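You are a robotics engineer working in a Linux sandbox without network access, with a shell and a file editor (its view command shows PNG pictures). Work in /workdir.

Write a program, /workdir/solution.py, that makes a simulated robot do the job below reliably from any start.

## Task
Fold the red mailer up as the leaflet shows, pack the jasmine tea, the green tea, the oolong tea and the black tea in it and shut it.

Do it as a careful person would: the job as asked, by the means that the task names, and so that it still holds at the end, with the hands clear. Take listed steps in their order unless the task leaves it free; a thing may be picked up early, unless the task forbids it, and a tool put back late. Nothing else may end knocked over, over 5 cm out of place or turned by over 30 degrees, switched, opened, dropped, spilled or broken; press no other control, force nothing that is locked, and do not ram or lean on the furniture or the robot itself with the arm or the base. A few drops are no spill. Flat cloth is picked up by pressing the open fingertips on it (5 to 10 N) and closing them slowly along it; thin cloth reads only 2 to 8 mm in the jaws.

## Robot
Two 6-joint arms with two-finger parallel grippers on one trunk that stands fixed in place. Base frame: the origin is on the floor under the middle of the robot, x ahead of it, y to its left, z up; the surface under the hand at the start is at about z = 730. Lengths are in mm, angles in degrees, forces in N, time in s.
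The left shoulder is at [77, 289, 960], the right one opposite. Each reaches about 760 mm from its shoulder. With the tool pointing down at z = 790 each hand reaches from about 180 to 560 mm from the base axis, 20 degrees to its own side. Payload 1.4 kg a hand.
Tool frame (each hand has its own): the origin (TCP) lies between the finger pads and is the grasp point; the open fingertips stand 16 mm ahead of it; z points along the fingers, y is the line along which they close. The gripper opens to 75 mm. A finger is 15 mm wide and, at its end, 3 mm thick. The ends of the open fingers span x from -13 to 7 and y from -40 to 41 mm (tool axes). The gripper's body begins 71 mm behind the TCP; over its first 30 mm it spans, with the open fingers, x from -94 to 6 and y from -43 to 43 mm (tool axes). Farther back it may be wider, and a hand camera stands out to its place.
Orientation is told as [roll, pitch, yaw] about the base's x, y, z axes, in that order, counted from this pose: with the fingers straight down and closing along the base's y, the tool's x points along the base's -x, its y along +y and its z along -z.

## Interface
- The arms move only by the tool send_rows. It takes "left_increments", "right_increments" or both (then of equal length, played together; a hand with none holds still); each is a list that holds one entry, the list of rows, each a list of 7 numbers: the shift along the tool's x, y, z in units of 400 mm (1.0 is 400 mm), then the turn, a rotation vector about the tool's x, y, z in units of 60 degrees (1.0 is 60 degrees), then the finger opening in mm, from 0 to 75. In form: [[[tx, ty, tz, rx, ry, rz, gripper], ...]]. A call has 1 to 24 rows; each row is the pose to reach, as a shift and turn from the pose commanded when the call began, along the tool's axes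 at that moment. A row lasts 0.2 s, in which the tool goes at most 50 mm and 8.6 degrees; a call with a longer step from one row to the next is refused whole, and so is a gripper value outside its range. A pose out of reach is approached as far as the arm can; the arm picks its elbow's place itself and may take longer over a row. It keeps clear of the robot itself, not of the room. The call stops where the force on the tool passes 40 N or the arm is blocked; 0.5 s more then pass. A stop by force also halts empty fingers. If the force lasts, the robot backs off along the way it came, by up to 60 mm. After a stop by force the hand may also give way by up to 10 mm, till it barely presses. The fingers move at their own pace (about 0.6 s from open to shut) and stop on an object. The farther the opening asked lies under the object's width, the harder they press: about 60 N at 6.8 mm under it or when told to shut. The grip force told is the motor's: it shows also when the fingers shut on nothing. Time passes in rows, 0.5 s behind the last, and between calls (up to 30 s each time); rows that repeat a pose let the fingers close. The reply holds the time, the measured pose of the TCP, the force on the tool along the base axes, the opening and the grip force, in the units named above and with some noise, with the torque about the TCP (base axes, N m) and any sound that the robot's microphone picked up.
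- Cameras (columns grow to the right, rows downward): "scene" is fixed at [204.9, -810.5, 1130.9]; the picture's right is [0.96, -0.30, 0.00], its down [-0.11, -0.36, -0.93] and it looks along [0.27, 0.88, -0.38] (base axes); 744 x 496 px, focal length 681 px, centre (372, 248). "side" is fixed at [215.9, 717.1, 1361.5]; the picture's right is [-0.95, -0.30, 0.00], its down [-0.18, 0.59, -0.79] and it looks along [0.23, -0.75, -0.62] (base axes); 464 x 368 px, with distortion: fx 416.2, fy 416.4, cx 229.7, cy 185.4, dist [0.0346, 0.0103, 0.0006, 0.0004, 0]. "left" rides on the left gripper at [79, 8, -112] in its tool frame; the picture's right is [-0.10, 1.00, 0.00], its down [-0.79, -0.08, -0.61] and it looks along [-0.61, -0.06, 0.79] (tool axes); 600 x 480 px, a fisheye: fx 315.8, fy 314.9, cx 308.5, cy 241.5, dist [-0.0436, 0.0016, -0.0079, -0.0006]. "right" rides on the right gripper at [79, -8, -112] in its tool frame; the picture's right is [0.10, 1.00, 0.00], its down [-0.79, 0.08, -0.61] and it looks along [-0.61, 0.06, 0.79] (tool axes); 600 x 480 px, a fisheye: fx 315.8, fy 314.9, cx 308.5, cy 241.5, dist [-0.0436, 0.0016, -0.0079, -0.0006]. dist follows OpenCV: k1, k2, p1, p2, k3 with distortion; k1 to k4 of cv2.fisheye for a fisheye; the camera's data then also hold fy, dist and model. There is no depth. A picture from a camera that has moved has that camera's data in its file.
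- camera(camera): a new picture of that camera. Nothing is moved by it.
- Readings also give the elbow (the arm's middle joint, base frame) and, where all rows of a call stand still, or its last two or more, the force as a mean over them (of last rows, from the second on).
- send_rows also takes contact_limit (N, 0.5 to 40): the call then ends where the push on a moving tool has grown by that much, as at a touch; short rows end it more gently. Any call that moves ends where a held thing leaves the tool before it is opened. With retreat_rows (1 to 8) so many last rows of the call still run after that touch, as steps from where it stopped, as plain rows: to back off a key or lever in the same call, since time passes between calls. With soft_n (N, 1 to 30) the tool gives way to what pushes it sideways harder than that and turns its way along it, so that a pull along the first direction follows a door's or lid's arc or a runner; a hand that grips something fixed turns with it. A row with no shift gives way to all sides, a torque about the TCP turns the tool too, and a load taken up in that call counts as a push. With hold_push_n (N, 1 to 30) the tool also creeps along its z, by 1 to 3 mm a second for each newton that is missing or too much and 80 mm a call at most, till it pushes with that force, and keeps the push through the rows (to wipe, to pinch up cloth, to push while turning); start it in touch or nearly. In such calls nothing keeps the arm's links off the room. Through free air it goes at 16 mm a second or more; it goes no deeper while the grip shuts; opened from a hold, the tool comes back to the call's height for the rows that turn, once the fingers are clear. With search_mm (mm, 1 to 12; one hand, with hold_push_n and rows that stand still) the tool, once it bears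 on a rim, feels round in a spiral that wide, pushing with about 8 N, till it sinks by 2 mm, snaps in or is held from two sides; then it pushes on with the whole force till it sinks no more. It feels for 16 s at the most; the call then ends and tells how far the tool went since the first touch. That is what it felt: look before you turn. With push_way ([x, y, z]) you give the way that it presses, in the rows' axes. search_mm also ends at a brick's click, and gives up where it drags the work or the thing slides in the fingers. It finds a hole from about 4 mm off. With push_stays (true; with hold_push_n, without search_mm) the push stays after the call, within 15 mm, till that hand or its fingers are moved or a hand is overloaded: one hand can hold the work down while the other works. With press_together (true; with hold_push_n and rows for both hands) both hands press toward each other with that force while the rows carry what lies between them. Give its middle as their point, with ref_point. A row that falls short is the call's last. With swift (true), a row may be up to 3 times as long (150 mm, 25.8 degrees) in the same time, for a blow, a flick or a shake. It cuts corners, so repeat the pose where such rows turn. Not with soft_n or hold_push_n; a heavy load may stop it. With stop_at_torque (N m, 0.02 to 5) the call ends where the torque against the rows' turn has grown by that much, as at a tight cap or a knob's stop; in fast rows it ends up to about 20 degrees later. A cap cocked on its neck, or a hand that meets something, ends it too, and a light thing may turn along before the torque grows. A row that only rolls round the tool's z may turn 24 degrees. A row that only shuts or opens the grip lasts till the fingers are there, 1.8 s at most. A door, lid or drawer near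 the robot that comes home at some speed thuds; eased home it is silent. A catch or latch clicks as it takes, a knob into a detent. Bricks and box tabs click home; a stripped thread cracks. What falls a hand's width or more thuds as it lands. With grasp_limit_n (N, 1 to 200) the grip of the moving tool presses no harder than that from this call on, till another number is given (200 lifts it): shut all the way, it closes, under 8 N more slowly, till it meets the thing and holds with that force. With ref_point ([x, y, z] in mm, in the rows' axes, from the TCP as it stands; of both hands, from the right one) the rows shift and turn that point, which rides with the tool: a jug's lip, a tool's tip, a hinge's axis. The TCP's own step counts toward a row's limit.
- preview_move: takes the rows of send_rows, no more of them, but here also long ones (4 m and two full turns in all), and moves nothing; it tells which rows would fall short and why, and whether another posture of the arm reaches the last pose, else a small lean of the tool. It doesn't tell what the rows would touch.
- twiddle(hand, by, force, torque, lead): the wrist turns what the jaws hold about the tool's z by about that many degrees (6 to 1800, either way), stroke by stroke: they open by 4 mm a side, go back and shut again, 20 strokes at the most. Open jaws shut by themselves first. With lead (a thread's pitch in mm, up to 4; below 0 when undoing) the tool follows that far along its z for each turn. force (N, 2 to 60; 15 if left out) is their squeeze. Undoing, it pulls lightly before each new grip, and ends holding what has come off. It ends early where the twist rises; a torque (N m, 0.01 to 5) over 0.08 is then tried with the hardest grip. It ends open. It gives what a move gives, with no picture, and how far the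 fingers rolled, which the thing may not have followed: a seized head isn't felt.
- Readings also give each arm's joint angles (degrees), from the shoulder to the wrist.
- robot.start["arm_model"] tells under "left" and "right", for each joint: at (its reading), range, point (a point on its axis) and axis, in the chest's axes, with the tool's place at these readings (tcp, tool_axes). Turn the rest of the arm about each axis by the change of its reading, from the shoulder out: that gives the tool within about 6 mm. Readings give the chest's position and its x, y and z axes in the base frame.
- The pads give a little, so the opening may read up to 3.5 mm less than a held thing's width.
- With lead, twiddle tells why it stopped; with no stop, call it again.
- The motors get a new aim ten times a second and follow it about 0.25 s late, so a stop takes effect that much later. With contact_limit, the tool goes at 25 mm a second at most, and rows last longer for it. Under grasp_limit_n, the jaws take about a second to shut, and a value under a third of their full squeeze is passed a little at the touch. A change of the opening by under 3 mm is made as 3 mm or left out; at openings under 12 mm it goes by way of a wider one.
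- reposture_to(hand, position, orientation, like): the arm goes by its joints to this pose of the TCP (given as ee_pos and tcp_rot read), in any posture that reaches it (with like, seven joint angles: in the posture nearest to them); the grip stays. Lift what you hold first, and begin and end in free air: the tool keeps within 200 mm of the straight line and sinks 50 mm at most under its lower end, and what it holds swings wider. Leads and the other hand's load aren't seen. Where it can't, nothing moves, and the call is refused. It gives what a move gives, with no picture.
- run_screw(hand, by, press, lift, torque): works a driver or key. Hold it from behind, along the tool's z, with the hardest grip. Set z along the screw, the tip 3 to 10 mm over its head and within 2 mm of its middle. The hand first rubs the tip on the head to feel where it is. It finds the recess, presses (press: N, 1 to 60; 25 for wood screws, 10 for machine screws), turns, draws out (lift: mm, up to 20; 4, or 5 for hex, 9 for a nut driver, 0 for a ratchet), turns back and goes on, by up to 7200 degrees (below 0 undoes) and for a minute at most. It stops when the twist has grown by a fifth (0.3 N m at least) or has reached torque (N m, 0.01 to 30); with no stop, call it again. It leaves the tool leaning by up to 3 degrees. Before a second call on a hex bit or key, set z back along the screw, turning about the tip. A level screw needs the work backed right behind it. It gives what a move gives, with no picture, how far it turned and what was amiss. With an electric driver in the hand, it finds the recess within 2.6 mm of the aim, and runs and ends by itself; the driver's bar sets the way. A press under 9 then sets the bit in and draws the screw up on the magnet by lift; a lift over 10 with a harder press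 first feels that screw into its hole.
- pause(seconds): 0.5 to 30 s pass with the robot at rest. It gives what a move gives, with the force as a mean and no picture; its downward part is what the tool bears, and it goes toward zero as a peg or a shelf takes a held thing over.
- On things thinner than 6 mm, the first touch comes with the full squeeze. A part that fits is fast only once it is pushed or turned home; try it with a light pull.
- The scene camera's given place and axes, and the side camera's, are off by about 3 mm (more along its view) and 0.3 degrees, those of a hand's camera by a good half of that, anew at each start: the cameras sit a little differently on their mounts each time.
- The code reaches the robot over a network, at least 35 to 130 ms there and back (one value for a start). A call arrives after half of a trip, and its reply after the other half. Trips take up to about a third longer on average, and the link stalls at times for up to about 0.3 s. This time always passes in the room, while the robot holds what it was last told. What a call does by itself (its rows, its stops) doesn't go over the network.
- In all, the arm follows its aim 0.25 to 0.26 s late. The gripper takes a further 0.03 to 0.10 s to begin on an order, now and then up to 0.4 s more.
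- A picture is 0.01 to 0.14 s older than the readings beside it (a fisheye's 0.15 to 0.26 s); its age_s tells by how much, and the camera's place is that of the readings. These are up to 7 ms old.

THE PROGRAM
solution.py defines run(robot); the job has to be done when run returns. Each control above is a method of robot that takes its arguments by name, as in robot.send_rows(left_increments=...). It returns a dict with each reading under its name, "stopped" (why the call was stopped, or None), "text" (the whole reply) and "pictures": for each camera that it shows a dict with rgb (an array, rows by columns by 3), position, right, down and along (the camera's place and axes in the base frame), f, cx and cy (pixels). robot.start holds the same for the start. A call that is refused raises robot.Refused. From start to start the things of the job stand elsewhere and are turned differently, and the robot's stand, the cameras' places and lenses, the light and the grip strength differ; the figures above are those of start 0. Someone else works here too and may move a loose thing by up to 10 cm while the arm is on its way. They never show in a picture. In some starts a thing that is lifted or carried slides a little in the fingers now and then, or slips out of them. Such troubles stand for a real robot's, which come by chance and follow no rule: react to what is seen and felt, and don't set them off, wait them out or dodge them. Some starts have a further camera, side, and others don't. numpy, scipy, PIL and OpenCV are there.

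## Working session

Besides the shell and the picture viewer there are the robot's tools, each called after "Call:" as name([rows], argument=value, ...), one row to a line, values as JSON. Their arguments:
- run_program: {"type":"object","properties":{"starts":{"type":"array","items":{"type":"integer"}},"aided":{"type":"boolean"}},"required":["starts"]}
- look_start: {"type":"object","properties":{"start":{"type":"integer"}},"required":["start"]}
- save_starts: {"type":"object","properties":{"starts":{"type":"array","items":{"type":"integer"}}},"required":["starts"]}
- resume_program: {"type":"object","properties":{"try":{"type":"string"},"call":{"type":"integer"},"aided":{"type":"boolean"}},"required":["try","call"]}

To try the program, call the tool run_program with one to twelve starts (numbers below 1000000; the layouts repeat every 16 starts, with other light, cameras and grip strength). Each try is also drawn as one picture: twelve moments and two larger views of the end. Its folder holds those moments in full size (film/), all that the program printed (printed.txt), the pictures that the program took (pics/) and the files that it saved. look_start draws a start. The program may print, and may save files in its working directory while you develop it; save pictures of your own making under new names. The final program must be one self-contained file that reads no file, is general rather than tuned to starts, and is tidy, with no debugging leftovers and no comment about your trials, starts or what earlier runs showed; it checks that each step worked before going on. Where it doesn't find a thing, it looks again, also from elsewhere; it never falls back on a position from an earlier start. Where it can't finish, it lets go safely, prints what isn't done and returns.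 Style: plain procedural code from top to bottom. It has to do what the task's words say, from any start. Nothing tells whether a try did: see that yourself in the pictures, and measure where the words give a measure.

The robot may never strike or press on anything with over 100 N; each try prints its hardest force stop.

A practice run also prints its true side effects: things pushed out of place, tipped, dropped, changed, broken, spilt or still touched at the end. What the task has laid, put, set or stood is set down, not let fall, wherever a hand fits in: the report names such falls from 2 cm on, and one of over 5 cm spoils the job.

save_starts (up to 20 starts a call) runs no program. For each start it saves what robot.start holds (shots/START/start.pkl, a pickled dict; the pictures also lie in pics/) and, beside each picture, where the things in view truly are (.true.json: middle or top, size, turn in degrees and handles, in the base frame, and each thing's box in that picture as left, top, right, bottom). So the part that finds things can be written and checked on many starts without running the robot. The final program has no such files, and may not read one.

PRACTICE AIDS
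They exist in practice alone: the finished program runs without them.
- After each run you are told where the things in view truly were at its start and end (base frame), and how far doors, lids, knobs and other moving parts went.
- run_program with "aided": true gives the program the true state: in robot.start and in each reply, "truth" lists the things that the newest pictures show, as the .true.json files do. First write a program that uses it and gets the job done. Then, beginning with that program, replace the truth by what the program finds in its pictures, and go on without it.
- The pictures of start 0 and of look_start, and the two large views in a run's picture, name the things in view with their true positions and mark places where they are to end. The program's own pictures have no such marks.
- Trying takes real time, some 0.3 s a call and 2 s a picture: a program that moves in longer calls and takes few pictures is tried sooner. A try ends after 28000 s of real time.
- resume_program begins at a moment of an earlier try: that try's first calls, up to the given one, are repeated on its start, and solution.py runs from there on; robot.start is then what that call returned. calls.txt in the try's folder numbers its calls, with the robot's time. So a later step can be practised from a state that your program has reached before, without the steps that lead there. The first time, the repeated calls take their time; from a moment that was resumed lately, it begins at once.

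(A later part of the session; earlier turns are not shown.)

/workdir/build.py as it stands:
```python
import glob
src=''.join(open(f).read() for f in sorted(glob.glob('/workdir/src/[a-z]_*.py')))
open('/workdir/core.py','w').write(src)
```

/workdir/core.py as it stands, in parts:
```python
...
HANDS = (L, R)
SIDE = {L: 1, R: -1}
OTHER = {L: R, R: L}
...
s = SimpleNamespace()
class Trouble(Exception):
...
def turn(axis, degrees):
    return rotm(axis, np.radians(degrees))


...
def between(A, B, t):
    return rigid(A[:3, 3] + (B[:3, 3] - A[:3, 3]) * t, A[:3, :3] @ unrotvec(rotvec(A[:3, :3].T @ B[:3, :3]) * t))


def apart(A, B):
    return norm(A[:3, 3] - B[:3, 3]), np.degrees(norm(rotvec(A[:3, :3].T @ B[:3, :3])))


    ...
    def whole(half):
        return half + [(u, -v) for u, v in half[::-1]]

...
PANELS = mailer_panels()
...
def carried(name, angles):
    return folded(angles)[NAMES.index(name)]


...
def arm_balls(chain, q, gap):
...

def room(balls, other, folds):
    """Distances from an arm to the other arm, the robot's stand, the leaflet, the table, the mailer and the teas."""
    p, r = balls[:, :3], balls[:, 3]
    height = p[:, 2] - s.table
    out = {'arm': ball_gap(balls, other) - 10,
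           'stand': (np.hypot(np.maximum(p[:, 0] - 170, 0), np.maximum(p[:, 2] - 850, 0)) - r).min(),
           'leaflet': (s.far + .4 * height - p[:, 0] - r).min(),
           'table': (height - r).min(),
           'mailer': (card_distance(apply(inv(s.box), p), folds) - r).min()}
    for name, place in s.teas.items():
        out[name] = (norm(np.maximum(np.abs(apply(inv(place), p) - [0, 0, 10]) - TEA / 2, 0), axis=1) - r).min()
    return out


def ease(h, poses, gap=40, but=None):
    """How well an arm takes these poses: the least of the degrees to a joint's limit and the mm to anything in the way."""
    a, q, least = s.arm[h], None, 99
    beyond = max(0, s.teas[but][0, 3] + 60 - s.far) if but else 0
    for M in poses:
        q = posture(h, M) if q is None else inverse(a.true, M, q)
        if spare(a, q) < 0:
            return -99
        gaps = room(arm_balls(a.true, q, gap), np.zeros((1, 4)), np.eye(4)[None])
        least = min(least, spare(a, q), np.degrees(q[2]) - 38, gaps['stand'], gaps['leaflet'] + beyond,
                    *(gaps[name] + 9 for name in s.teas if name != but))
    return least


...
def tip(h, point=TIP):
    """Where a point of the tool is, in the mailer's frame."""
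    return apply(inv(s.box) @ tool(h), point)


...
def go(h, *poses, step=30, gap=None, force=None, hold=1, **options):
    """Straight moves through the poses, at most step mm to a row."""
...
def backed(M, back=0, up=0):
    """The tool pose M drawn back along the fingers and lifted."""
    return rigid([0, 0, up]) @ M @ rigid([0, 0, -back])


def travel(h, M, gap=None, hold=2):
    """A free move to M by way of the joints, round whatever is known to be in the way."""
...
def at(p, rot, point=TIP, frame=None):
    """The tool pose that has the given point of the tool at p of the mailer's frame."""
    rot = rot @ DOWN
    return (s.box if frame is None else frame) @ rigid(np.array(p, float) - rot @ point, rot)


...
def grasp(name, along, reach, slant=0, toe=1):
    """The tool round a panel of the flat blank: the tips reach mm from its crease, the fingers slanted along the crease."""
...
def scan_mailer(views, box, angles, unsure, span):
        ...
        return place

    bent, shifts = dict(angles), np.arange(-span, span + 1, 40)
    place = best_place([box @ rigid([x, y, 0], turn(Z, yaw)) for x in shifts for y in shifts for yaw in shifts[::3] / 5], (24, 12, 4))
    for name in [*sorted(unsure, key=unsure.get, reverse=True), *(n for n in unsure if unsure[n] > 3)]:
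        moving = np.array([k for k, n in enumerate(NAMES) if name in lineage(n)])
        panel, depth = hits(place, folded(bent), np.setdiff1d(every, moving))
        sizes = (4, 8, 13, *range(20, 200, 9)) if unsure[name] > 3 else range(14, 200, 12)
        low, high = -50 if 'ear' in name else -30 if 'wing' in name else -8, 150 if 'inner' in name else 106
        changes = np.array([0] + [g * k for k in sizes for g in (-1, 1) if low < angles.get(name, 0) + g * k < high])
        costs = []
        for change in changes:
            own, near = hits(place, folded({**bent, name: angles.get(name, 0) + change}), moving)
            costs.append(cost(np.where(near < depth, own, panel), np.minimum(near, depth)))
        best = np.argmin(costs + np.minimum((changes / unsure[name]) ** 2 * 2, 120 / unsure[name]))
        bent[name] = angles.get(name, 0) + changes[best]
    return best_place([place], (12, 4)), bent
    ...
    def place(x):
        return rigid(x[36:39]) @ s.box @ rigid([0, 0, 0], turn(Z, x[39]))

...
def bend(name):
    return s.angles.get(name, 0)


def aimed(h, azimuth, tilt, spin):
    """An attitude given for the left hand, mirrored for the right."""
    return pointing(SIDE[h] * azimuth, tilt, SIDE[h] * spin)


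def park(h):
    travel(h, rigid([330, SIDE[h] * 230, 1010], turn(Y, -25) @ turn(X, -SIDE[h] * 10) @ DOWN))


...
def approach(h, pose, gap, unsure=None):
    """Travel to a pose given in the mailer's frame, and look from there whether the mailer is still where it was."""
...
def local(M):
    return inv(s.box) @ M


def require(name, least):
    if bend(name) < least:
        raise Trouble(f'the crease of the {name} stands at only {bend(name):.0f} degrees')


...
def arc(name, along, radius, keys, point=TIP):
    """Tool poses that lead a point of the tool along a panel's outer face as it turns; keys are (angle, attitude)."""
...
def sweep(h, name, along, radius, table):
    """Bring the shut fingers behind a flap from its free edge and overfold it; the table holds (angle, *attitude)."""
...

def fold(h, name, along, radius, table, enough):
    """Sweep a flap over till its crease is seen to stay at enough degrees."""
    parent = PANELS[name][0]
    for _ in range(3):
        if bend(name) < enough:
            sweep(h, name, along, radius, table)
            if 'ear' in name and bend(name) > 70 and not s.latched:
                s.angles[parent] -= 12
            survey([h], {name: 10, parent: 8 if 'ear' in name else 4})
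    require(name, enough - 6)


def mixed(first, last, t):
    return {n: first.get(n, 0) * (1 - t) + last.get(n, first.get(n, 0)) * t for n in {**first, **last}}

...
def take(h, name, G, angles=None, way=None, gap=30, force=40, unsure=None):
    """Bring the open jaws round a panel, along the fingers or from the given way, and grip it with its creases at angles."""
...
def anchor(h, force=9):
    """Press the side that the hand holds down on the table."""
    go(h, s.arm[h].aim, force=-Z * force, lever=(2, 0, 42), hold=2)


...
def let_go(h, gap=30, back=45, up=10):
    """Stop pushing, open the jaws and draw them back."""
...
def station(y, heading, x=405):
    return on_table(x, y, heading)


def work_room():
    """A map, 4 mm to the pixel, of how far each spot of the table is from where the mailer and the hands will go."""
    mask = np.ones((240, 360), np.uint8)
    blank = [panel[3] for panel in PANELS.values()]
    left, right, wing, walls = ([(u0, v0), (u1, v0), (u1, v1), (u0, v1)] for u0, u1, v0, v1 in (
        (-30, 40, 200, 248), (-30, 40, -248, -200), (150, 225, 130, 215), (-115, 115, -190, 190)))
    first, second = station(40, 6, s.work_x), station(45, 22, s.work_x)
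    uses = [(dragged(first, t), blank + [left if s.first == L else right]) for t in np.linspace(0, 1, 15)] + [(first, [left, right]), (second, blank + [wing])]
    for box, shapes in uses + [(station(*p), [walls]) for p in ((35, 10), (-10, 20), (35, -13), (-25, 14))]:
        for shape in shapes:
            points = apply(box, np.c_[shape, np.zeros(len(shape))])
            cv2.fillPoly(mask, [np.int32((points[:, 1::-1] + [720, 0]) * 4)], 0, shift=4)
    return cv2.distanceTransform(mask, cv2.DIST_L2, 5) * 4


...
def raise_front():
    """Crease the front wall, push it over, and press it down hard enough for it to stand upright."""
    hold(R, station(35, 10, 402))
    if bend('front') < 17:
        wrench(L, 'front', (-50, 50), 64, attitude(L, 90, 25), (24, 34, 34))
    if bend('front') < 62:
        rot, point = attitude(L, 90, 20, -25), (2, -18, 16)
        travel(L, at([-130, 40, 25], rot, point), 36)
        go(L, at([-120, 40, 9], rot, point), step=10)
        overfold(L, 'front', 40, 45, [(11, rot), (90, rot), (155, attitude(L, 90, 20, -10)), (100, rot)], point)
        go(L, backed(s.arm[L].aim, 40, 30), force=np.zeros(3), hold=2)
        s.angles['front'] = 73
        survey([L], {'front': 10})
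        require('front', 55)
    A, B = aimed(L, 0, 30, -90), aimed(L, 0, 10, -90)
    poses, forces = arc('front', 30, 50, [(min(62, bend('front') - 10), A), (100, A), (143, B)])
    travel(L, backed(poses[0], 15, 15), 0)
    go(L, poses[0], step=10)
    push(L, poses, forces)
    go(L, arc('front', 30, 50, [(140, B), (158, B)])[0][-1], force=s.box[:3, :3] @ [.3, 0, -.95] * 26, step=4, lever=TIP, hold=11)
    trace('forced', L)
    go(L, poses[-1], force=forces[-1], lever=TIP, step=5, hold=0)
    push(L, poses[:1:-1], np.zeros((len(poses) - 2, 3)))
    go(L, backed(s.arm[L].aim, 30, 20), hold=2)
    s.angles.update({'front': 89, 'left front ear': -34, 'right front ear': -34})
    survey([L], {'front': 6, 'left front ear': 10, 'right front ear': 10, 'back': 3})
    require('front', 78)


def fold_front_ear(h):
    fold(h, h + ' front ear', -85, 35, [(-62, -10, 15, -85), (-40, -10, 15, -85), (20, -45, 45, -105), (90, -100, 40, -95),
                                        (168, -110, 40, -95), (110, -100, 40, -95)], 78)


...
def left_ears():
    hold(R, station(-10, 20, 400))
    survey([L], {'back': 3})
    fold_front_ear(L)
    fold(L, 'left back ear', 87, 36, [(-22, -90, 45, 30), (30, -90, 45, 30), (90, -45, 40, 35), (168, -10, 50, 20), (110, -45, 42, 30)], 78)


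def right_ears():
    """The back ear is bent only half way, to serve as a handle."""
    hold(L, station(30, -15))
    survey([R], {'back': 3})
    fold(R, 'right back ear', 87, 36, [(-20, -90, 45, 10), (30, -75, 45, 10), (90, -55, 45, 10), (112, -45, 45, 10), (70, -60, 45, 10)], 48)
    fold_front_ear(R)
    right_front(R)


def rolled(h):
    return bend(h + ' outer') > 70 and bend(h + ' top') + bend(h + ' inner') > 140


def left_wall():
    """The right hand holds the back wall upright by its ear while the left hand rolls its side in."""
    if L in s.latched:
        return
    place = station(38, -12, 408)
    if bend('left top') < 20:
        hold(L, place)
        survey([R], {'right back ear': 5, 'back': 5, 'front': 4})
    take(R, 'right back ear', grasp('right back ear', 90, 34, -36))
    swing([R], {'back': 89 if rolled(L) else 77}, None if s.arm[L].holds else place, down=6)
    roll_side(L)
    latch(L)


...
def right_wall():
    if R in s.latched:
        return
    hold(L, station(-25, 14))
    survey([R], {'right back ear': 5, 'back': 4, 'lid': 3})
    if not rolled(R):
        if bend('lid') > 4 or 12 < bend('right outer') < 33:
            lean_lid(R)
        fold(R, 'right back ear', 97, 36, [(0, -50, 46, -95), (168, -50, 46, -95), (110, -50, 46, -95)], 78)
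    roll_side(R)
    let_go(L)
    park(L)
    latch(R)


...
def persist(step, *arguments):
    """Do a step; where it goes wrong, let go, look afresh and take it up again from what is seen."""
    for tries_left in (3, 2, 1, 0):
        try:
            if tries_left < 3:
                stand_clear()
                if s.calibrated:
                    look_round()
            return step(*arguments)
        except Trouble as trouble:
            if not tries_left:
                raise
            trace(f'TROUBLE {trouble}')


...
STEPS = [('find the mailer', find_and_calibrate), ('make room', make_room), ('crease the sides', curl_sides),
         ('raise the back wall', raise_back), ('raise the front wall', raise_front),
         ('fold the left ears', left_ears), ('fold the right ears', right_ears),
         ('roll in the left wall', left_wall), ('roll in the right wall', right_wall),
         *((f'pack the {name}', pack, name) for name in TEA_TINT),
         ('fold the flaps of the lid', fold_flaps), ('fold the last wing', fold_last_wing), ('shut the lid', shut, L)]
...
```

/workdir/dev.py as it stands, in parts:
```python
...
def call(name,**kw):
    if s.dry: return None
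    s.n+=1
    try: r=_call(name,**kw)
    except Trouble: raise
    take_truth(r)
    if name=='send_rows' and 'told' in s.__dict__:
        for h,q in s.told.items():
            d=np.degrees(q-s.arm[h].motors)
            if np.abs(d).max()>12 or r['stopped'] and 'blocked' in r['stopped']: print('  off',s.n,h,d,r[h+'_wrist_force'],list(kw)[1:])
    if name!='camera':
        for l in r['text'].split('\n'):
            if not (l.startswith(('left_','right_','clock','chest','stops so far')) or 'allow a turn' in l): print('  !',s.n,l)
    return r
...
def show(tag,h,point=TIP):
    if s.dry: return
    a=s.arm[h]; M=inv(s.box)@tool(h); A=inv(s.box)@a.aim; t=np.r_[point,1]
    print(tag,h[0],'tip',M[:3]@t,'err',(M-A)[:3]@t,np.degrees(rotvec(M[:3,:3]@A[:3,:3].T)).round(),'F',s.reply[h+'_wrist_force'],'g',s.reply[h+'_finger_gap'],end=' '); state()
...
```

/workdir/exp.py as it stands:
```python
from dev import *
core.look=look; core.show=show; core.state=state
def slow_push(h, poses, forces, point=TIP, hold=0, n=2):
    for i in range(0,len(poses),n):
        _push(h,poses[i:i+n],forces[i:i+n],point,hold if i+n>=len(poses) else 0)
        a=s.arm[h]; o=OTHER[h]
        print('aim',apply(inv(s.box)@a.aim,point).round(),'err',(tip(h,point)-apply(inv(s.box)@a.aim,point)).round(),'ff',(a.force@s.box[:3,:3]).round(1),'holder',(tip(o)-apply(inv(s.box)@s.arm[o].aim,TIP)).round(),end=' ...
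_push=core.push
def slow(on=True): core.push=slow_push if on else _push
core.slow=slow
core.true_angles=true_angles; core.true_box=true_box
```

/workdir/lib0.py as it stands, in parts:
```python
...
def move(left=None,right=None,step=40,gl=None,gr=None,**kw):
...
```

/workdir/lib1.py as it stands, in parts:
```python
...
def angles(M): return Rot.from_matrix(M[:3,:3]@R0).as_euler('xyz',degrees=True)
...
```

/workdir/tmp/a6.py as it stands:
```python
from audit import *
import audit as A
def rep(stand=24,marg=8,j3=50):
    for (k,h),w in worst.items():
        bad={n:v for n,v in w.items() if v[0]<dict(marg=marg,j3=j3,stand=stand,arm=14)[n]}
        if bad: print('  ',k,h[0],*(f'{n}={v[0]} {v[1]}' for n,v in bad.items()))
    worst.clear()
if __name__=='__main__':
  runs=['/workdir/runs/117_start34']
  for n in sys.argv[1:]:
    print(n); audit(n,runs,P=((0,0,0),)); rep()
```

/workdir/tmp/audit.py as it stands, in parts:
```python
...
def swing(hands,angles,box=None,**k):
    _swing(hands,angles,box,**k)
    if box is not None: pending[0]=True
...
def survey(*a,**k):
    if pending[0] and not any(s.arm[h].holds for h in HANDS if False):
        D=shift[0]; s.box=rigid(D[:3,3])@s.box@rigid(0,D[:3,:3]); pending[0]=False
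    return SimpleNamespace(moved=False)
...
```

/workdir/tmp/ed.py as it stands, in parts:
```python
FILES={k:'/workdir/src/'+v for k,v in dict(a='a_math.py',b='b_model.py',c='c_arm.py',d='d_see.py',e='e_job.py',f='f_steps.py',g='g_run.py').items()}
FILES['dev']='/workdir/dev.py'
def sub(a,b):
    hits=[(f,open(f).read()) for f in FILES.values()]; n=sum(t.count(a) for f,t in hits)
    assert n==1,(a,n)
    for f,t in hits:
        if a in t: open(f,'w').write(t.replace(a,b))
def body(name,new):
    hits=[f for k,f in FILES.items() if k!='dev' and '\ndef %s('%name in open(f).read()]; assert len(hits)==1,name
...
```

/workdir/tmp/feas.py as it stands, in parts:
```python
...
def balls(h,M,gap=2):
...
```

```bash
cd /workdir; for k in 28 29 30 31 32 33 34 35 36 37 38 39; do echo "== $k $(grep -A1 "## left_ears" runs/117_start$k/log.txt | tail -1| cut -c1-200)"; grep -B2 "## left_ears" runs/117_start$k/log.txt | head -2 | cut -c1-200; done
```

```text
== 28 swung r [ -11.2 -170.2   24.9] g 1.5 50.8 F [-4.1, 1.9, 3.2]  T 418 -8 19  front=90 lw=12 back=57 rfe=-31 ri=58
forced l [-9.  29.9 15.7] g 0.0 31.0 F [-8.5, -0.4, 23.8]  T 418 32 9  lfe=-49 lbe=-1 front=159 back=57 rfe=-49 ri=59
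  sv 364 off [-16.   5.] -0.3 moved 2 0 q 0.96 1s front 90/90 back 56/57 lfe -30/-31 rfe -30/-31
== 29 swung r [  -0.4 -166.    22.6] g 1.8 36.5 F [-5.0, 1.6, 3.8]  T 405 -1 19  rfe=-34 ri=57 front=90 back=64 lw=12
forced l [-9.  29.  14.6] g 0.0 38.5 F [-8.2, -0.3, 21.3]  T 407 38 8  rfe=-57 lfe=-57 ri=58 front=162 lbe=-1 back=64
  sv 264 off [-2. -1.] 0.6 moved 4 0 q 0.96 1s front 90/90 back 61/64 lfe -35/-34 rfe -35/-34
== 30 swung r [  -9.8 -171.4   24.5] g 1.8 34.5 F [-5.7, 1.9, 3.4]  T 409 -7 19  front=90 ri=57 rfe=-32 back=63 lw=13
forced l [-6.2 29.5 15.7] g 0.0 0.1 F [-6.9, 0.0, 23.1]  T 414 33 7  lfe=-51 front=160 ri=58 rfe=-51 back=63 lbe=-1
  sv 303 off [-6. -1.] 0.2 moved 4 1 q 0.94 1s front 90/90 back 61/63 lfe -31/-32 rfe -33/-32
== 31 swung r [  -4.4 -167.1   22. ] g 1.8 34.1 F [-6.0, 1.5, 2.4]  T 408 -4 18  ri=57 rfe=-36 back=64 front=91 lw=15
forced l [-8.2 27.  12.8] g 0.0 28.5 F [-6.9, -0.9, 21.4]  T 414 35 8  ri=58 lfe=-68 rfe=-68 back=64 front=165 lbe=-1
  sv 282 off [-8. -0.] -0.1 moved 5 0 q 0.98 1s front 91/91 back 62/64 lfe -36/-36 rfe -38/-36
== 32 swung r [  -1.5 -166.2   23.1] g 1.7 37.2 F [-5.1, 2.1, 4.0]  T 399 0 19  front=91 back=64 rfe=-37 lw=15 ri=57 rbe=-1
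forced l [-7.7 27.7 13.3] g 0.0 42.8 F [-6.5, -2.1, 22.9]  T 404 39 9  lfe=-73 lbe=-1 front=165 back=64 rfe=-73 ri=58 rbe=-1
  sv 278 off [ 2. -2.] -0.4 moved 6 0 q 0.98 1s front 91/91 back 62/64 lfe -37/-37 rfe -42/-37
== 33 swung r [  -3.5 -166.8   23.8] g 1.8 35.9 F [-5.2, 2.2, 4.4]  T 406 -4 19  ri=57 rbe=-1 rfe=-37 front=91 back=61 lw=15 lid=8
forced l [-7.  28.  13.7] g 0.0 40.9 F [-8.1, -2.5, 24.9]  T 416 35 8  lfe=-72 ri=58 rbe=-1 rfe=-72 front=165 back=61
  sv 260 off [-7.  1.] -0.2 moved 5 1 q 0.95 1s front 91/91 back 60/61 lfe -37/-37 rfe -37/-37
== 34 swung r [  -1.  -168.9   21.8] g 1.6 52.6 F [-5.6, 1.4, 3.8]  T 405 -4 19  rfe=-35 ri=58 front=90 back=64 lw=14
forced l [-11.   28.4  14.6] g 0.0 27.5 F [-8.1, -0.8, 23.0]  T 406 35 9  rfe=-59 ri=59 front=162 back=64 lfe=-59 lbe=-1
  sv 266 off [-4. -1.] 0.1 moved 5 1 q 0.96 1s front 91/90 back 63/64 lfe -35/-35 rfe -34/-35
== 35 swung r [ -13.5 -173.1   23.8] g 1.6 53.0 F [-4.2, 1.4, 4.0]  T 409 -13 18  ri=58 rfe=-35 front=91 back=59 lw=24 lid=7
forced l [-14.4  31.4  13.5] g 0.0 24.7 F [-7.6, -1.2, 22.2]  T 409 31 8  ri=59 rfe=-60 lfe=-60 front=162 back=59
  sv 304 off [-6.  2.] 0.5 moved 8 0 q 0.95 1s front 91/91 back 58/59 lfe -35/-35 rfe -36/-35
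== 36 swung r [  -0.8 -167.6   23.4] g 1.8 33.9 F [-5.5, 1.7, 3.4]  T 398 -4 18  rbe=-1 ri=57 back=63 rfe=-37 lw=13 front=91
forced l [-9.1 29.6 14.2] g 0.0 28.3 F [-7.8, -1.5, 23.4]  T 403 35 8  lbe=-1 lfe=-75 rbe=-1 ri=58 back=63 rfe=-75 front=165
  sv 258 off [ 8. -0.] 0.2 moved 4 0 q 0.94 1s front 91/91 back 61/63 lfe -37/-37 rfe -37/-37
== 37 swung r [ -11.5 -171.9   24.2] g 1.9 32.8 F [-5.5, 1.7, 3.4]  T 397 -14 18 1 front=90 rfe=-34 back=57 ri=57 lw=28 lid=6
forced l [-10.4  29.6  14.6] g 0.0 28.3 F [-7.9, -0.7, 23.1]  T 399 27 7  front=161 lfe=-56 rfe=-56 back=57 ri=58
  sv 400 off [4. 3.] 1.0 moved 5 0 q 0.91 1s front 90/90 back 57/57 lfe -34/-34 rfe -34/-34
== 38 swung r [  -1.1 -170.    23.1] g 1.9 35.5 F [-4.6, 0.8, 3.7]  T 399 -7 19  rfe=-36 front=91 ri=58 back=65 lw=13
forced l [-12.   28.7  12.8] g 0.0 31.3 F [-7.5, -2.1, 22.4]  T 400 35 8  rfe=-69 lfe=-69 front=165 ri=58 back=65 lbe=-1
  sv 249 off [ 4. -1.] 0.4 moved 6 0 q 0.98 1s front 91/91 back 63/65 lfe -36/-36 rfe -38/-36
== 39 swung r [  -5.8 -166.    21.9] g 1.8 35.6 F [-6.0, 2.4, 3.8]  T 399 -8 18  lw=13 back=64 ri=57 front=73
forced l [-8.8 37.  -0.9] g 0.0 43.0 F [-11.3, 3.2, 17.6]  T 408 31 8  lbe=-1 back=64 ri=58 front=76 rfe=-1
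  sv 279 off [-1.  1.] -0.1 moved 12 0 q 0.82 1s front 93/73 back 62/64 lfe -17/-1 rfe -34/-1
```

```bash
cd /workdir/tmp; cat > e121.py <<'EOF'
from ed import *
# stations farther from the stand
sub("hold(R, station(35, 10, 402))", "hold(R, station(35, 10, 416))")
sub("hold(R, station(-10, 20, 400))\n    survey([L], {'back': 3})\n", "if bend('front') < 55:\n        raise_front()\n    hold(R, station(-10, 20, 416))\n    survey([L], {'back': 3})\n")
sub("hold(L, station(30, -15))", "hold(L, station(30, -15, 420))")
sub("(-115, 115, -190, 190)", "(-115, 130, -190, 190)")
sub("""def room(balls, other, folds):""", """def stand_gap(balls):
    return (np.hypot(np.maximum(balls[:, 0] - 170, 0), np.maximum(balls[:, 2] - 850, 0)) - balls[:, 3]).min()


def room(balls, other, folds):""")
sub("'stand': (np.hypot(np.maximum(p[:, 0] - 170, 0), np.maximum(p[:, 2] - 850, 0)) - r).min(),", "'stand': stand_gap(balls),")
sub("""gaps['stand'], gaps['leaflet'] + beyond,
                    *(gaps[name] + 9 for name in s.teas if name != but))""",
"""gaps['stand'], stand_gap(arm_balls(a.read, q, gap)),
                    gaps['leaflet'] + beyond, *(gaps[name] + 9 for name in s.teas if name != but))""")
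sub("150 if 'inner' in name else 106", "150 if 'inner' in name else 125 if name == 'front' else 106")
body('hold', '''
def handles(h):
    """The grasps by which a hand can hold the mailer at its own side, the usual one first."""
    if h in s.latched:
        return [('floor', at([0, SIDE[h] * 89, 35], turn(Y, -pitch), frame=np.eye(4))) for pitch in (35, 15, 0)]
    return [(h + ' inner', grasp(h + ' inner', -10, 30, slant)) for slant in (25, 8, -8)]


def handy(h, handle, box):
    """How well a hand can take such a grasp, or leave it, with the mailer at box."""
    M = box @ carried(handle[0], s.angles) @ handle[1]
    return min(16, ease(h, [M, backed(M, 40, 3)]))


def seize(h, name, G):
    take(h, name, G, force=20 if h in s.latched else 40, unsure={} if h in s.latched else {name: 6})
    if h not in s.latched and bend(h + ' outer') > 10:
        swing([h], {h + ' outer': 0, name: 58})


def slide(h, goal):
    if max(np.divide(apart(s.box, goal), (12, 4))) > 1:
        if not s.arm[OTHER[h]].holds:
            park(OTHER[h])
        swing([h], {}, goal, down=2)


def hold(h, place):
    """The hand takes its own side of the mailer, the other lets go, and the mailer is slid to place and pressed down.
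    Where the hand cannot get at its side, the mailer is first brought to a better place."""
    other, usual = OTHER[h], handles(h)[0]
    if not s.arm[h].holds:
        held = s.arm[other].holds
        if held and held[0].endswith('inner'):
            slide(other, max((between(s.box, place, t) for t in (0, .25, .5, .75, 1)),
                             key=lambda box: min(handy(h, usual, box), handy(other, held, box))))
            anchor(other)
        elif not held and handy(h, usual, s.box) < 5:
            k, handle = max(((k, handle) for k in HANDS for handle in handles(k) if k in s.latched or bend(k + ' top') < 20),
                            key=lambda choice: handy(*choice, s.box), default=(h, usual))
            seize(k, *handle)
            slide(k, station(15, 0, 415))
            let_go(k)
        seize(h, *usual)
    if s.arm[other].holds:
        let_go(other)
    slide(h, place)
    anchor(h)
''')
body('fold', '''
def fold(h, name, along, radius, table, enough):
    """Sweep a flap over till its crease is seen to stay at enough degrees. A sweep that has shoved the mailer does not count."""
    parent = PANELS[name][0]
    for _ in range(3):
        before = bend(name)
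        if before < enough:
            sweep(h, name, along, radius, table)
            if 'ear' in name and bend(name) > 70 and not s.latched:
                s.angles[parent] -= 12
            if survey([h], {name: 10, parent: 8 if 'ear' in name else 4}).moved:
                s.angles[name] = min(before, bend(name))
    require(name, enough - 6)
''')
sub("fold(h, h + ' front ear', -85, 35, [(-62,", "fold(h, h + ' front ear', -82, 38, [(-56,")
sub("""    place = station(38, -12, 408)
    if bend('left top') < 20:
""", """    place = station(38, -12, 408)
    if bend('left top') < 20:
        if min(bend('left front ear'), bend('left back ear')) < 65:
            left_ears()
            right_ears()
""")
sub("""    if not rolled(R):
        if bend('lid') > 4""", """    if not rolled(R):
        if bend('right front ear') < 65:
            fold_front_ear(R)
        if bend('lid') > 4""")
EOF
python e121.py; cd ..; python build.py; cd tmp; cat audit.py; python a6.py raise_front left_ears right_ears
```

```text
"dry audit of reach margins: audit.py step [step...]"
import sys,glob,re; sys.path.insert(0,'/workdir')
import dev
from dev import *
s.dry=True
class Rb: start={}
worst={}; shift=[np.eye(4)]; tag=['']
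def site():
    st=[f for f in traceback.extract_stack() if f.filename.endswith('core.py') and f.name not in('send','follow','go','travel','play','push','lead','approach','plan','within_limits')]
    return ' '.join(f'{f.name}:{f.lineno}' for f in st[-3:])
def send(plans,**kw):
    for h,rows in plans.items():
        a=s.arm[h]; w=worst.setdefault((site(),h),dict(marg=(99,''),j3=(999,''),stand=(999,''),arm=(999,'')))
        other=balls_now(OTHER[h])
        for r in rows:
            b=arm_balls(a.true,r.q,r.gap); t=arm_balls(a.read,r.told,r.gap)
            d=np.degrees(np.minimum(r.q-a.range[:,0],a.range[:,1]-r.q))
            for k,v,x in (('marg',d.min(),' j%d'%(d.argmin()+1)),('j3',np.degrees(min(r.q[2],r.told[2])),''),('arm',ball_gap(b,other),''),('stand',(np.hypot(np.maximum(t[:,0]-170,0),np.maximum(t[:,2]-850,0))-t[:,3]).min(),'')): w[k]=min(w[k],(round(v),tag[0]+x))
        a.q=a.motors=r.q; a.gap=r.gap
core.send=send
def rest(h):
    a=s.arm[h]; a.command=forward(a.read,a.motors)[0]; a.aim,a.aim_q,a.force,a.way=tool(h),a.q,np.zeros(3),np.zeros(6)
core.rest=rest
core.opening=lambda h: (50 if 'wrench' in site() else 7.5) if s.arm[h].gap<1 else s.arm[h].gap
core.require=lambda *a: None
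pending=[True]
_swing=core.swing
def swing(hands,angles,box=None,**k):
    _swing(hands,angles,box,**k)
    if box is not None: pending[0]=True
core.swing=swing
def survey(*a,**k):
    if pending[0] and not any(s.arm[h].holds for h in HANDS if False):
        D=shift[0]; s.box=rigid(D[:3,3])@s.box@rigid(0,D[:3,:3]); pending[0]=False
    return SimpleNamespace(moved=False)
core.survey=survey
def bear(h,poses):
    follow(h,poses,hold=0); rest(h); s.heard+=1
core.bear=bear; core.flatten=lambda h: None
def fold(h,name,along,radius,table,enough):
    if bend(name)<enough: core.sweep(h,name,along,radius,table); survey()
core.fold=fold
def audit(name,runs,edit=None,P=((0,0,0),(10,0,0),(-10,0,0),(0,10,0),(0,-10,0),(0,0,4),(0,0,-4),(7,0,-3),(7,0,3))):
    for d in runs:
        m=re.search(r'## %s.* call (\d+)'%name,open(d+'/log.txt').read())
        if not m: continue
        for p in P:
            load(Rb,f'{d}/c{m[1]}.pkl'); s.box=s.box@rigid([0,0,0]); shift[0]=rigid([p[0],p[1],0],turn(Z,p[2])); pending[0]=name in('fold_last_wing','shut'); tag[0]=d[-2:]+str(p).replace(' ','')
            if edit: edit()
            try: getattr(core,name)(*([L] if name=='shut' else []))
            except Trouble as e:
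                st=[f for f in traceback.extract_tb(sys.exc_info()[2]) if f.filename.endswith('core.py')]
                print('  FAIL',tag[0],e,' '.join(f'{f.name}:{f.lineno}' for f in st[:3]))
def report():
    for (k,h),w in worst.items():
        bad={n:v for n,v in w.items() if v[0]<dict(marg=5,j3=40,stand=5,arm=12)[n]}
        if bad: print(k,h[0],*(f'{n}={v[0]} {v[1]}' for n,v in bad.items()))
    worst.clear()
if __name__=='__main__':
    for name in sys.argv[1:]:
        print('==',name); audit(name,['/workdir/runs/116_start%d'%k for k in (16,21,26)]); report()
raise_front
   raise_front:1629 l stand=21 34(0,0,0)
left_ears
right_ears
   right_ears:1769 fold_front_ear:1652 sweep:1152 r stand=21 34(0,0,0)
```

```bash
cd /workdir; for f in runs/11[67]_start*/log.txt; do grep -A1 "^over" $f | grep " sv " | awk -v f=$f '{for(i=1;i<=NF;i++) if($i=="moved" && ($(i+1)>=9 || $(i+2)>=4)) print f, $0}' | cut -c1-170; done; grep -n "trace" core.py | wc -l; grep -n "trace" core.py | cut -c1-150
```

```text
runs/116_start16/log.txt   sv 325 off [ 7. -4.] -0.3 moved 10 1 q 0.93 1s front 70/75
runs/116_start16/log.txt   sv 358 off [ 2. -1.] -0.6 moved 20 1 q 0.90 1s front 76/78? lfe 83/91
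runs/116_start17/log.txt   sv 267 off [-6.  0.] -0.4 moved 9 1 q 0.80 1s front 73/76
runs/116_start18/log.txt   sv 299 off [-2. -1.] 0.1 moved 18 2 q 0.91 1s front 77/79? lfe 89/94
runs/116_start18/log.txt   sv 663 off [-4. -3.] -0.0 moved 9 2 q 0.91 1s lid -13/-10 lw 95/95
runs/116_start21/log.txt   sv 360 off [16.  5.] 1.4 moved 16 1 q 0.70 3s front 72/77
runs/116_start26/log.txt   sv 314 off [14.  3.] 0.4 moved 9 2 q 0.80 1s front 72/75
runs/117_start30/log.txt   sv 254 off [ 4. -1.] 0.5 moved 12 1 q 0.75 1s front 68/76
runs/117_start30/log.txt   sv 326 off [-5.  1.] 0.4 moved 15 3 q 0.80 1s front 88/114? lfe 41/4
runs/117_start33/log.txt   sv 250 off [-2.  1.] 0.6 moved 9 1 q 0.60 5s front 76/76
runs/117_start35/log.txt   sv 294 off [1. 2.] 0.8 moved 9 0 q 0.83 1s front 71/77
runs/117_start37/log.txt   sv 423 off [10.  4.] 1.5 moved 18 2 q 0.69 5s front 75/114? lfe 89/5
runs/117_start38/log.txt   sv 239 off [10.  0.] 0.6 moved 9 1 q 0.87 1s front 74/76
runs/117_start39/log.txt   sv 269 off [10. -0.] 1.4 moved 11 0 q 0.80 1s front 69/76
31
40:    return v if n < 1e-9 else v / n * np.arctan2(n, (np.trace(M[:3, :3]) - 1) / 2)
1083:        trace('top', h, (5, side * (opening(h) / 2 + 1), 16))
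1139:    trace('over', h, point)
1193:    trace('took', h)
1212:    trace('swung', hands[0])
1231:    trace('regripped', h)
1245:def trace(*what):
1261:    trace(f'blank {share:.2f}')
1280:    trace(f'calibrated {len(s.sightings)} {worst:.1f} {s.box[:3, 3]} {heading(s.box):.1f}')
1297:            trace(f'{name} {place[:2, 3]} {heading(place):.0f} {quality:.2f}')
1334:    trace(f'plan {name} {best[0]:.0f} {best[1:3]}')
1350:    trace(f'close {name} {place[:2, 3]} {heading(place):.0f} {quality:.2f} {apart(place, near)[0]:.0f}')
1375:    trace('tea', h)
1386:    trace('above', h)
1389:    trace('down', h)
1561:        trace(f'lift {side} {h} {score:.0f} {u} {rot[:, 2]}')
1566:        trace(f'take {side} {h} {score:.0f} {way:.1f} {curl}')
1642:    trace('forced', L)
1693:            trace(str((v, z)), h)
1699:        trace(str((v, z)), h)
1707:    trace('bore', h, THROAT)
1718:        trace('flat', h, THROAT)
1799:    trace('leant', h)
1834:    trace(f'inside {name} {local(place)[:3, 3]} {quality:.2f}')
1920:    trace('rammed', h, point)
1923:    trace('pinched', h)
1927:        trace(f'carried {apply(inv(s.box) @ poses[-1], TIP)}', h)
1929:    trace('opened', h)
1940:    trace('pressed', h, (2, SIDE[h] * 24, 16))
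1943:    trace('free', h)
2005:            trace(f'TROUBLE {trouble}')
```

```bash
cd /workdir; for k in 28 29 30 31 32 33 34 35 36 37 38 39; do echo "== $k"; sed -n '/## raise_front/,/## left_ears/p' runs/117_start$k/log.txt | grep -E "sv|over|forced|TROU" | cut -c1-150 | head -8; done
```

```text
== 28
  sv 253 off [-15.   5.] 0.1 moved 1 0 q 0.95 0s 
  sv 282 off [-14.   3.] 0.3 moved 3 0 q 0.51 3s front 11/15
TROUBLE the crease of the front stands at only 11 degrees [('raise_front', 1598), ('wrench', 1086), ('require', 1040)] T 417 33 10  li=57 front=15 rfe
  sv 302 off [-16.   4.] 0.1 moved 3 0 q 0.96 3s front 14/15 back 56/57? lid 1/0 tuck 3/0 lfe 1/0 lbe -1/-1 lo 0/1 li 57/57 lw 13/12 rfe 1/1 rbe 1/1 r
  sv 306 off [-16.   4.] 0.2 moved 0 0 q 0.93 1s ri 59/58
  sv 315 off [-16.   4.] 0.1 moved 0 0 q 0.95 0s 
  sv 341 off [-16.   5.] -0.1 moved 1 0 q 0.96 1s front 52/52
over l [-22.1  43.2  23.9] g 35.4 1.4 F [-9.4, 3.9, 11.9]  T 418 33 10  lfe=-9 lbe=-1 front=144 back=57 rfe=-9 ri=59
== 29
  sv 215 off [-1. -2.] 0.0 moved 1 0 q 0.94 0s 
  sv 241 off [-0.  0.] 0.4 moved 4 1 q 0.91 1s front 29/29
over l [-21.8  45.   24.1] g 35.1 2.2 F [-11.8, 4.1, 10.4]  T 408 38 8  rfe=-7 lfe=-7 ri=59 front=143 lbe=-1 back=64
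  sv 254 off [ 2. -1.] 0.8 moved 4 1 q 0.87 1s front 75/76
forced l [-9.  29.  14.6] g 0.0 38.5 F [-8.2, -0.3, 21.3]  T 407 38 8  rfe=-57 lfe=-57 ri=58 front=162 lbe=-1 back=64
  sv 264 off [-2. -1.] 0.6 moved 4 0 q 0.96 1s front 90/90 back 61/64 lfe -35/-34 rfe -35/-34
== 30
  sv 215 off [-5.  0.] 0.3 moved 2 1 q 0.95 1s 
  sv 241 off [-4.  4.] -0.4 moved 5 1 q 0.78 1s front 29/29
over l [-20.4  43.8  24.1] g 35.2 1.4 F [-9.5, 3.6, 8.9]  T 414 34 7  lfe=-6 front=142 ri=58 rfe=-6 back=64 lbe=-1
  sv 254 off [ 4. -1.] 0.5 moved 12 1 q 0.75 1s front 68/76
forced l [-7.4 33.1 -0.9] g 0.0 37.6 F [-9.4, 3.6, 18.1]  T 412 34 8  lfe=-1 front=76 ri=58 rfe=-1 back=63 lbe=-1
  sv 264 off [1. 1.] -0.6 moved 5 0 q 0.88 1s front 69/73 back 62/63 lfe -2/-1 rfe -33/-1
TROUBLE the crease of the front stands at only 69 degrees [('raise_front', 1620), ('require', 1040)] T 411 34 8  lfe=-1 front=73 ri=58 rfe=-1 back=63
  sv 284 off [-4. -0.] -0.1 moved 5 1 q 0.89 4s front 73/73 back 62/63? lid 2/1 tuck 4/0 lfe -0/-1 lbe -2/-1 lo -1/0 li 57/56 lw 13/13 rfe -1/-1 rbe 0
== 31
  sv 230 off [-7.  1.] -0.3 moved 2 0 q 0.94 0s 
  sv 259 off [-7.  1.] -0.6 moved 0 0 q 0.84 0s front 25/25
over l [-19.3  42.4  24.5] g 35.4 1.3 F [-9.8, 3.0, 8.4]  T 416 35 8  ri=59 lfe=-6 rfe=-6 back=64 front=142 lbe=-1
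  sv 272 off [-3.  0.] 0.0 moved 8 1 q 0.82 1s front 75/75
forced l [-8.2 27.  12.8] g 0.0 28.5 F [-6.9, -0.9, 21.4]  T 414 35 8  ri=58 lfe=-68 rfe=-68 back=64 front=165 lbe=-1
  sv 282 off [-8. -0.] -0.1 moved 5 0 q 0.98 1s front 91/91 back 62/64 lfe -36/-36 rfe -38/-36
== 32
  sv 229 off [ 3. -1.] -0.3 moved 2 0 q 0.97 1s 
  sv 255 off [ 5. -2.] -0.2 moved 3 0 q 0.76 1s front 23/28
over l [-19.6  41.9  25.2] g 35.1 1.7 F [-10.3, 2.5, 12.2]  T 405 39 9  lfe=-9 lbe=-1 front=144 back=64 rfe=-9 ri=58 rbe=-1
  sv 268 off [ 7. -1.] -0.1 moved 6 1 q 0.75 1s front 76/77
forced l [-7.7 27.7 13.3] g 0.0 42.8 F [-6.5, -2.1, 22.9]  T 404 39 9  lfe=-73 lbe=-1 front=165 back=64 rfe=-73 ri=58 rbe=-1
  sv 278 off [ 2. -2.] -0.4 moved 6 0 q 0.98 1s front 91/91 back 62/64 lfe -37/-37 rfe -42/-37
== 33
  sv 211 off [-6.  1.] -0.5 moved 3 0 q 0.96 1s 
  sv 237 off [-5. -2.] -0.6 moved 3 0 q 0.61 4s front 21/25
over l [-20.2  42.7  24.9] g 35.1 1.7 F [-10.1, 2.7, 9.2]  T 416 36 8  lfe=-7 ri=58 rbe=-1 rfe=-7 front=143 back=61
  sv 250 off [-2.  1.] 0.6 moved 9 1 q 0.60 5s front 76/76
forced l [-7.  28.  13.7] g 0.0 40.9 F [-8.1, -2.5, 24.9]  T 416 35 8  lfe=-72 ri=58 rbe=-1 rfe=-72 front=165 back=61
  sv 260 off [-7.  1.] -0.2 moved 5 1 q 0.95 1s front 91/91 back 60/61 lfe -37/-37 rfe -37/-37
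== 34
  sv 217 off [-2. -1.] 0.0 moved 2 0 q 0.98 0s 
  sv 243 off [-2.  0.] 0.0 moved 2 0 q 0.93 0s front 29/29
over l [-21.9  42.6  24.5] g 35.5 2.0 F [-10.9, 3.0, 10.9]  T 407 36 9  rfe=-7 ri=59 front=143 back=65 lfe=-7 lbe=-1
  sv 256 off [ 0. -1.] 0.7 moved 6 0 q 0.85 1s front 78/76
forced l [-11.   28.4  14.6] g 0.0 27.5 F [-8.1, -0.8, 23.0]  T 406 35 9  rfe=-59 ri=59 front=162 back=64 lfe=-59 lbe=-1
  sv 266 off [-4. -1.] 0.1 moved 5 1 q 0.96 1s front 91/90 back 63/64 lfe -35/-35 rfe -34/-35
== 35
  sv 255 off [-6.  3.] 0.4 moved 4 1 q 0.95 1s 
  sv 281 off [-5.  6.] -0.3 moved 5 1 q 0.87 1s front 25/27
over l [-23.6  43.4  24.6] g 35.8 2.3 F [-11.0, 4.2, 10.2]  T 409 31 8  ri=59 rfe=-9 lfe=-9 front=143 back=60
  sv 294 off [1. 2.] 0.8 moved 9 0 q 0.83 1s front 71/77
forced l [-14.4  31.4  13.5] g 0.0 24.7 F [-7.6, -1.2, 22.2]  T 409 31 8  ri=59 rfe=-60 lfe=-60 front=162 back=59
  sv 304 off [-6.  2.] 0.5 moved 8 0 q 0.95 1s front 91/91 back 58/59 lfe -35/-35 rfe -36/-35
== 36
  sv 209 off [ 9. -0.] -0.3 moved 7 0 q 0.90 1s 
  sv 235 off [ 9. -2.] -0.2 moved 2 0 q 0.74 1s front 29/30
over l [-18.8  43.   25.6] g 35.4 1.3 F [-9.0, 4.0, 10.8]  T 405 35 8  lbe=-1 lfe=-8 rbe=-1 ri=59 back=63 rfe=-8 front=143
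  sv 248 off [11.  0.] 0.3 moved 8 2 q 0.72 1s front 75/76
forced l [-9.1 29.6 14.2] g 0.0 28.3 F [-7.8, -1.5, 23.4]  T 403 35 8  lbe=-1 lfe=-75 rbe=-1 ri=58 back=63 rfe=-75 front=165
  sv 258 off [ 8. -0.] 0.2 moved 4 0 q 0.94 1s front 91/91 back 61/63 lfe -37/-37 rfe -37/-37
== 37
  sv 351 off [7. 5.] 0.6 moved 5 0 q 0.93 1s 
  sv 377 off [7. 6.] 0.6 moved 2 0 q 0.92 1s front 30/30
over l [-19.7  43.   24.5] g 35.3 1.2 F [-8.6, 5.0, 10.5]  T 400 27 7  front=142 lfe=-7 rfe=-7 back=58 ri=58
  sv 390 off [9. 4.] 1.3 moved 8 1 q 0.88 1s front 74/76
forced l [-10.4  29.6  14.6] g 0.0 28.3 F [-7.9, -0.7, 23.1]  T 399 27 7  front=161 lfe=-56 rfe=-56 back=57 ri=58
  sv 400 off [4. 3.] 1.0 moved 5 0 q 0.91 1s front 90/90 back 57/57 lfe -34/-34 rfe -34/-34
== 38
  sv 200 off [ 5. -0.] -0.0 moved 2 0 q 0.99 1s 
  sv 226 off [ 6. -0.] -0.0 moved 2 0 q 0.95 1s front 25/28
over l [-19.7  43.1  24.5] g 35.4 1.3 F [-9.4, 3.9, 9.3]  T 401 35 8  rfe=-7 lfe=-7 front=143 ri=58 back=65 lbe=-1
  sv 239 off [10.  0.] 0.6 moved 9 1 q 0.87 1s front 74/76
forced l [-12.   28.7  12.8] g 0.0 31.3 F [-7.5, -2.1, 22.4]  T 400 35 8  rfe=-69 lfe=-69 front=165 ri=58 back=65 lbe=-1
  sv 249 off [ 4. -1.] 0.4 moved 6 0 q 0.98 1s front 91/91 back 63/65 lfe -36/-36 rfe -38/-36
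== 39
  sv 230 off [0. 2.] 0.3 moved 4 1 q 0.98 0s 
  sv 256 off [2. 1.] -0.2 moved 4 1 q 0.76 1s front 25/29
over l [-23.2  45.3  22.7] g 35.3 2.2 F [-11.5, 4.9, 8.3]  T 410 31 7  lbe=-1 back=65 lfe=-6 ri=59 front=142 rfe=-6
  sv 269 off [10. -0.] 1.4 moved 11 0 q 0.80 1s front 69/76
forced l [-8.8 37.  -0.9] g 0.0 43.0 F [-11.3, 3.2, 17.6]  T 408 31 8  lbe=-1 back=64 ri=58 front=76 rfe=-1
  sv 279 off [-1.  1.] -0.1 moved 12 0 q 0.82 1s front 93/73 back 62/64 lfe -17/-1 rfe -34/-1
```

```bash
cd /workdir/tmp; cat > e122.py <<'EOF'
from ed import *
sub("""        s.angles['front'] = 73
        survey([L], {'front': 10})
        require('front', 55)
    A, B = aimed(L, 0, 30, -90), aimed(L, 0, 10, -90)
    poses, forces = arc('front', 30, 50, [(min(62, bend('front') - 10), A), (100, A), (143, B)])
    travel(L, backed(poses[0], 15, 15), 0)
    go(L, poses[0], step=10)
""", """        s.angles['front'] = 76
    A, B = aimed(L, 0, 30, -90), aimed(L, 0, 10, -90)
    approach(L, local(backed(arc('front', 30, 50, [(65, A), (100, A)])[0][0], 30, 20)), 0, {'front': 8})
    require('front', 55)
    poses, forces = arc('front', 30, 50, [(min(62, bend('front') - 10), A), (100, A), (143, B)])
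    go(L, backed(poses[0], 15, 10), poses[0], step=10)
""")
sub("""    trace('forced', L)
""", """    trace('forced', L)
    slipped = tip(L)[2] < 6
""")
sub("""    s.angles.update({'front': 89, 'left front ear': -34, 'right front ear': -34})
""", """    if not slipped:
        s.angles.update({'front': 89, 'left front ear': -34, 'right front ear': -34})
""")
EOF
python e122.py; cd ..; python build.py; cd tmp; python a6.py raise_front; cd ..
cat > final.py <<'EOF'
"core.py -> self-contained program"
import re,sys
t=open('/workdir/core.py').read()
t=t.replace('''

def trace(*what):
    pass
''','\n',1) if False else t
t=re.sub(r'\n\n\ndef trace\(\*what\):\n    pass\n','\n',t)
t=re.sub(r'^ *trace\(.*\)\n','',t,flags=re.M)
t=t.replace('''        except Trouble as trouble:
            if not tries_left:''','''        except Trouble:
            if not tries_left:''')
head='''"""Fold the red mailer, pack the four teas in it and shut it.

The mailer is kept as a model of hinged panels, which is fitted to the pictures before and after each move. The flat
blank also serves to calibrate the arms and the cameras. STEPS, at the end, lists the job; a step that is seen or felt
to have gone wrong is taken up again from what the cameras then show.
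"""
'''
open(sys.argv[1] if len(sys.argv)>1 else '/workdir/solution.py','w').write(head+t)
EOF
python final.py /workdir/tmp/sol.py; python -m pyflakes tmp/sol.py 2>&1 | head; python -c "
import ast;ast.parse(open('/workdir/tmp/sol.py').read())"; grep -n trace tmp/sol.py
cat > solution.py <<'EOF'
import sys; sys.path.insert(0,'/workdir')
from exp import *
def run(robot): s.keep=1; whole(robot)
EOF
```

```text
raise_front
   raise_front:1629 l stand=21 34(0,0,0)
python3.13: No module named pyflakes
46:    return v if n < 1e-9 else v / n * np.arctan2(n, (np.trace(M[:3, :3]) - 1) / 2)
```

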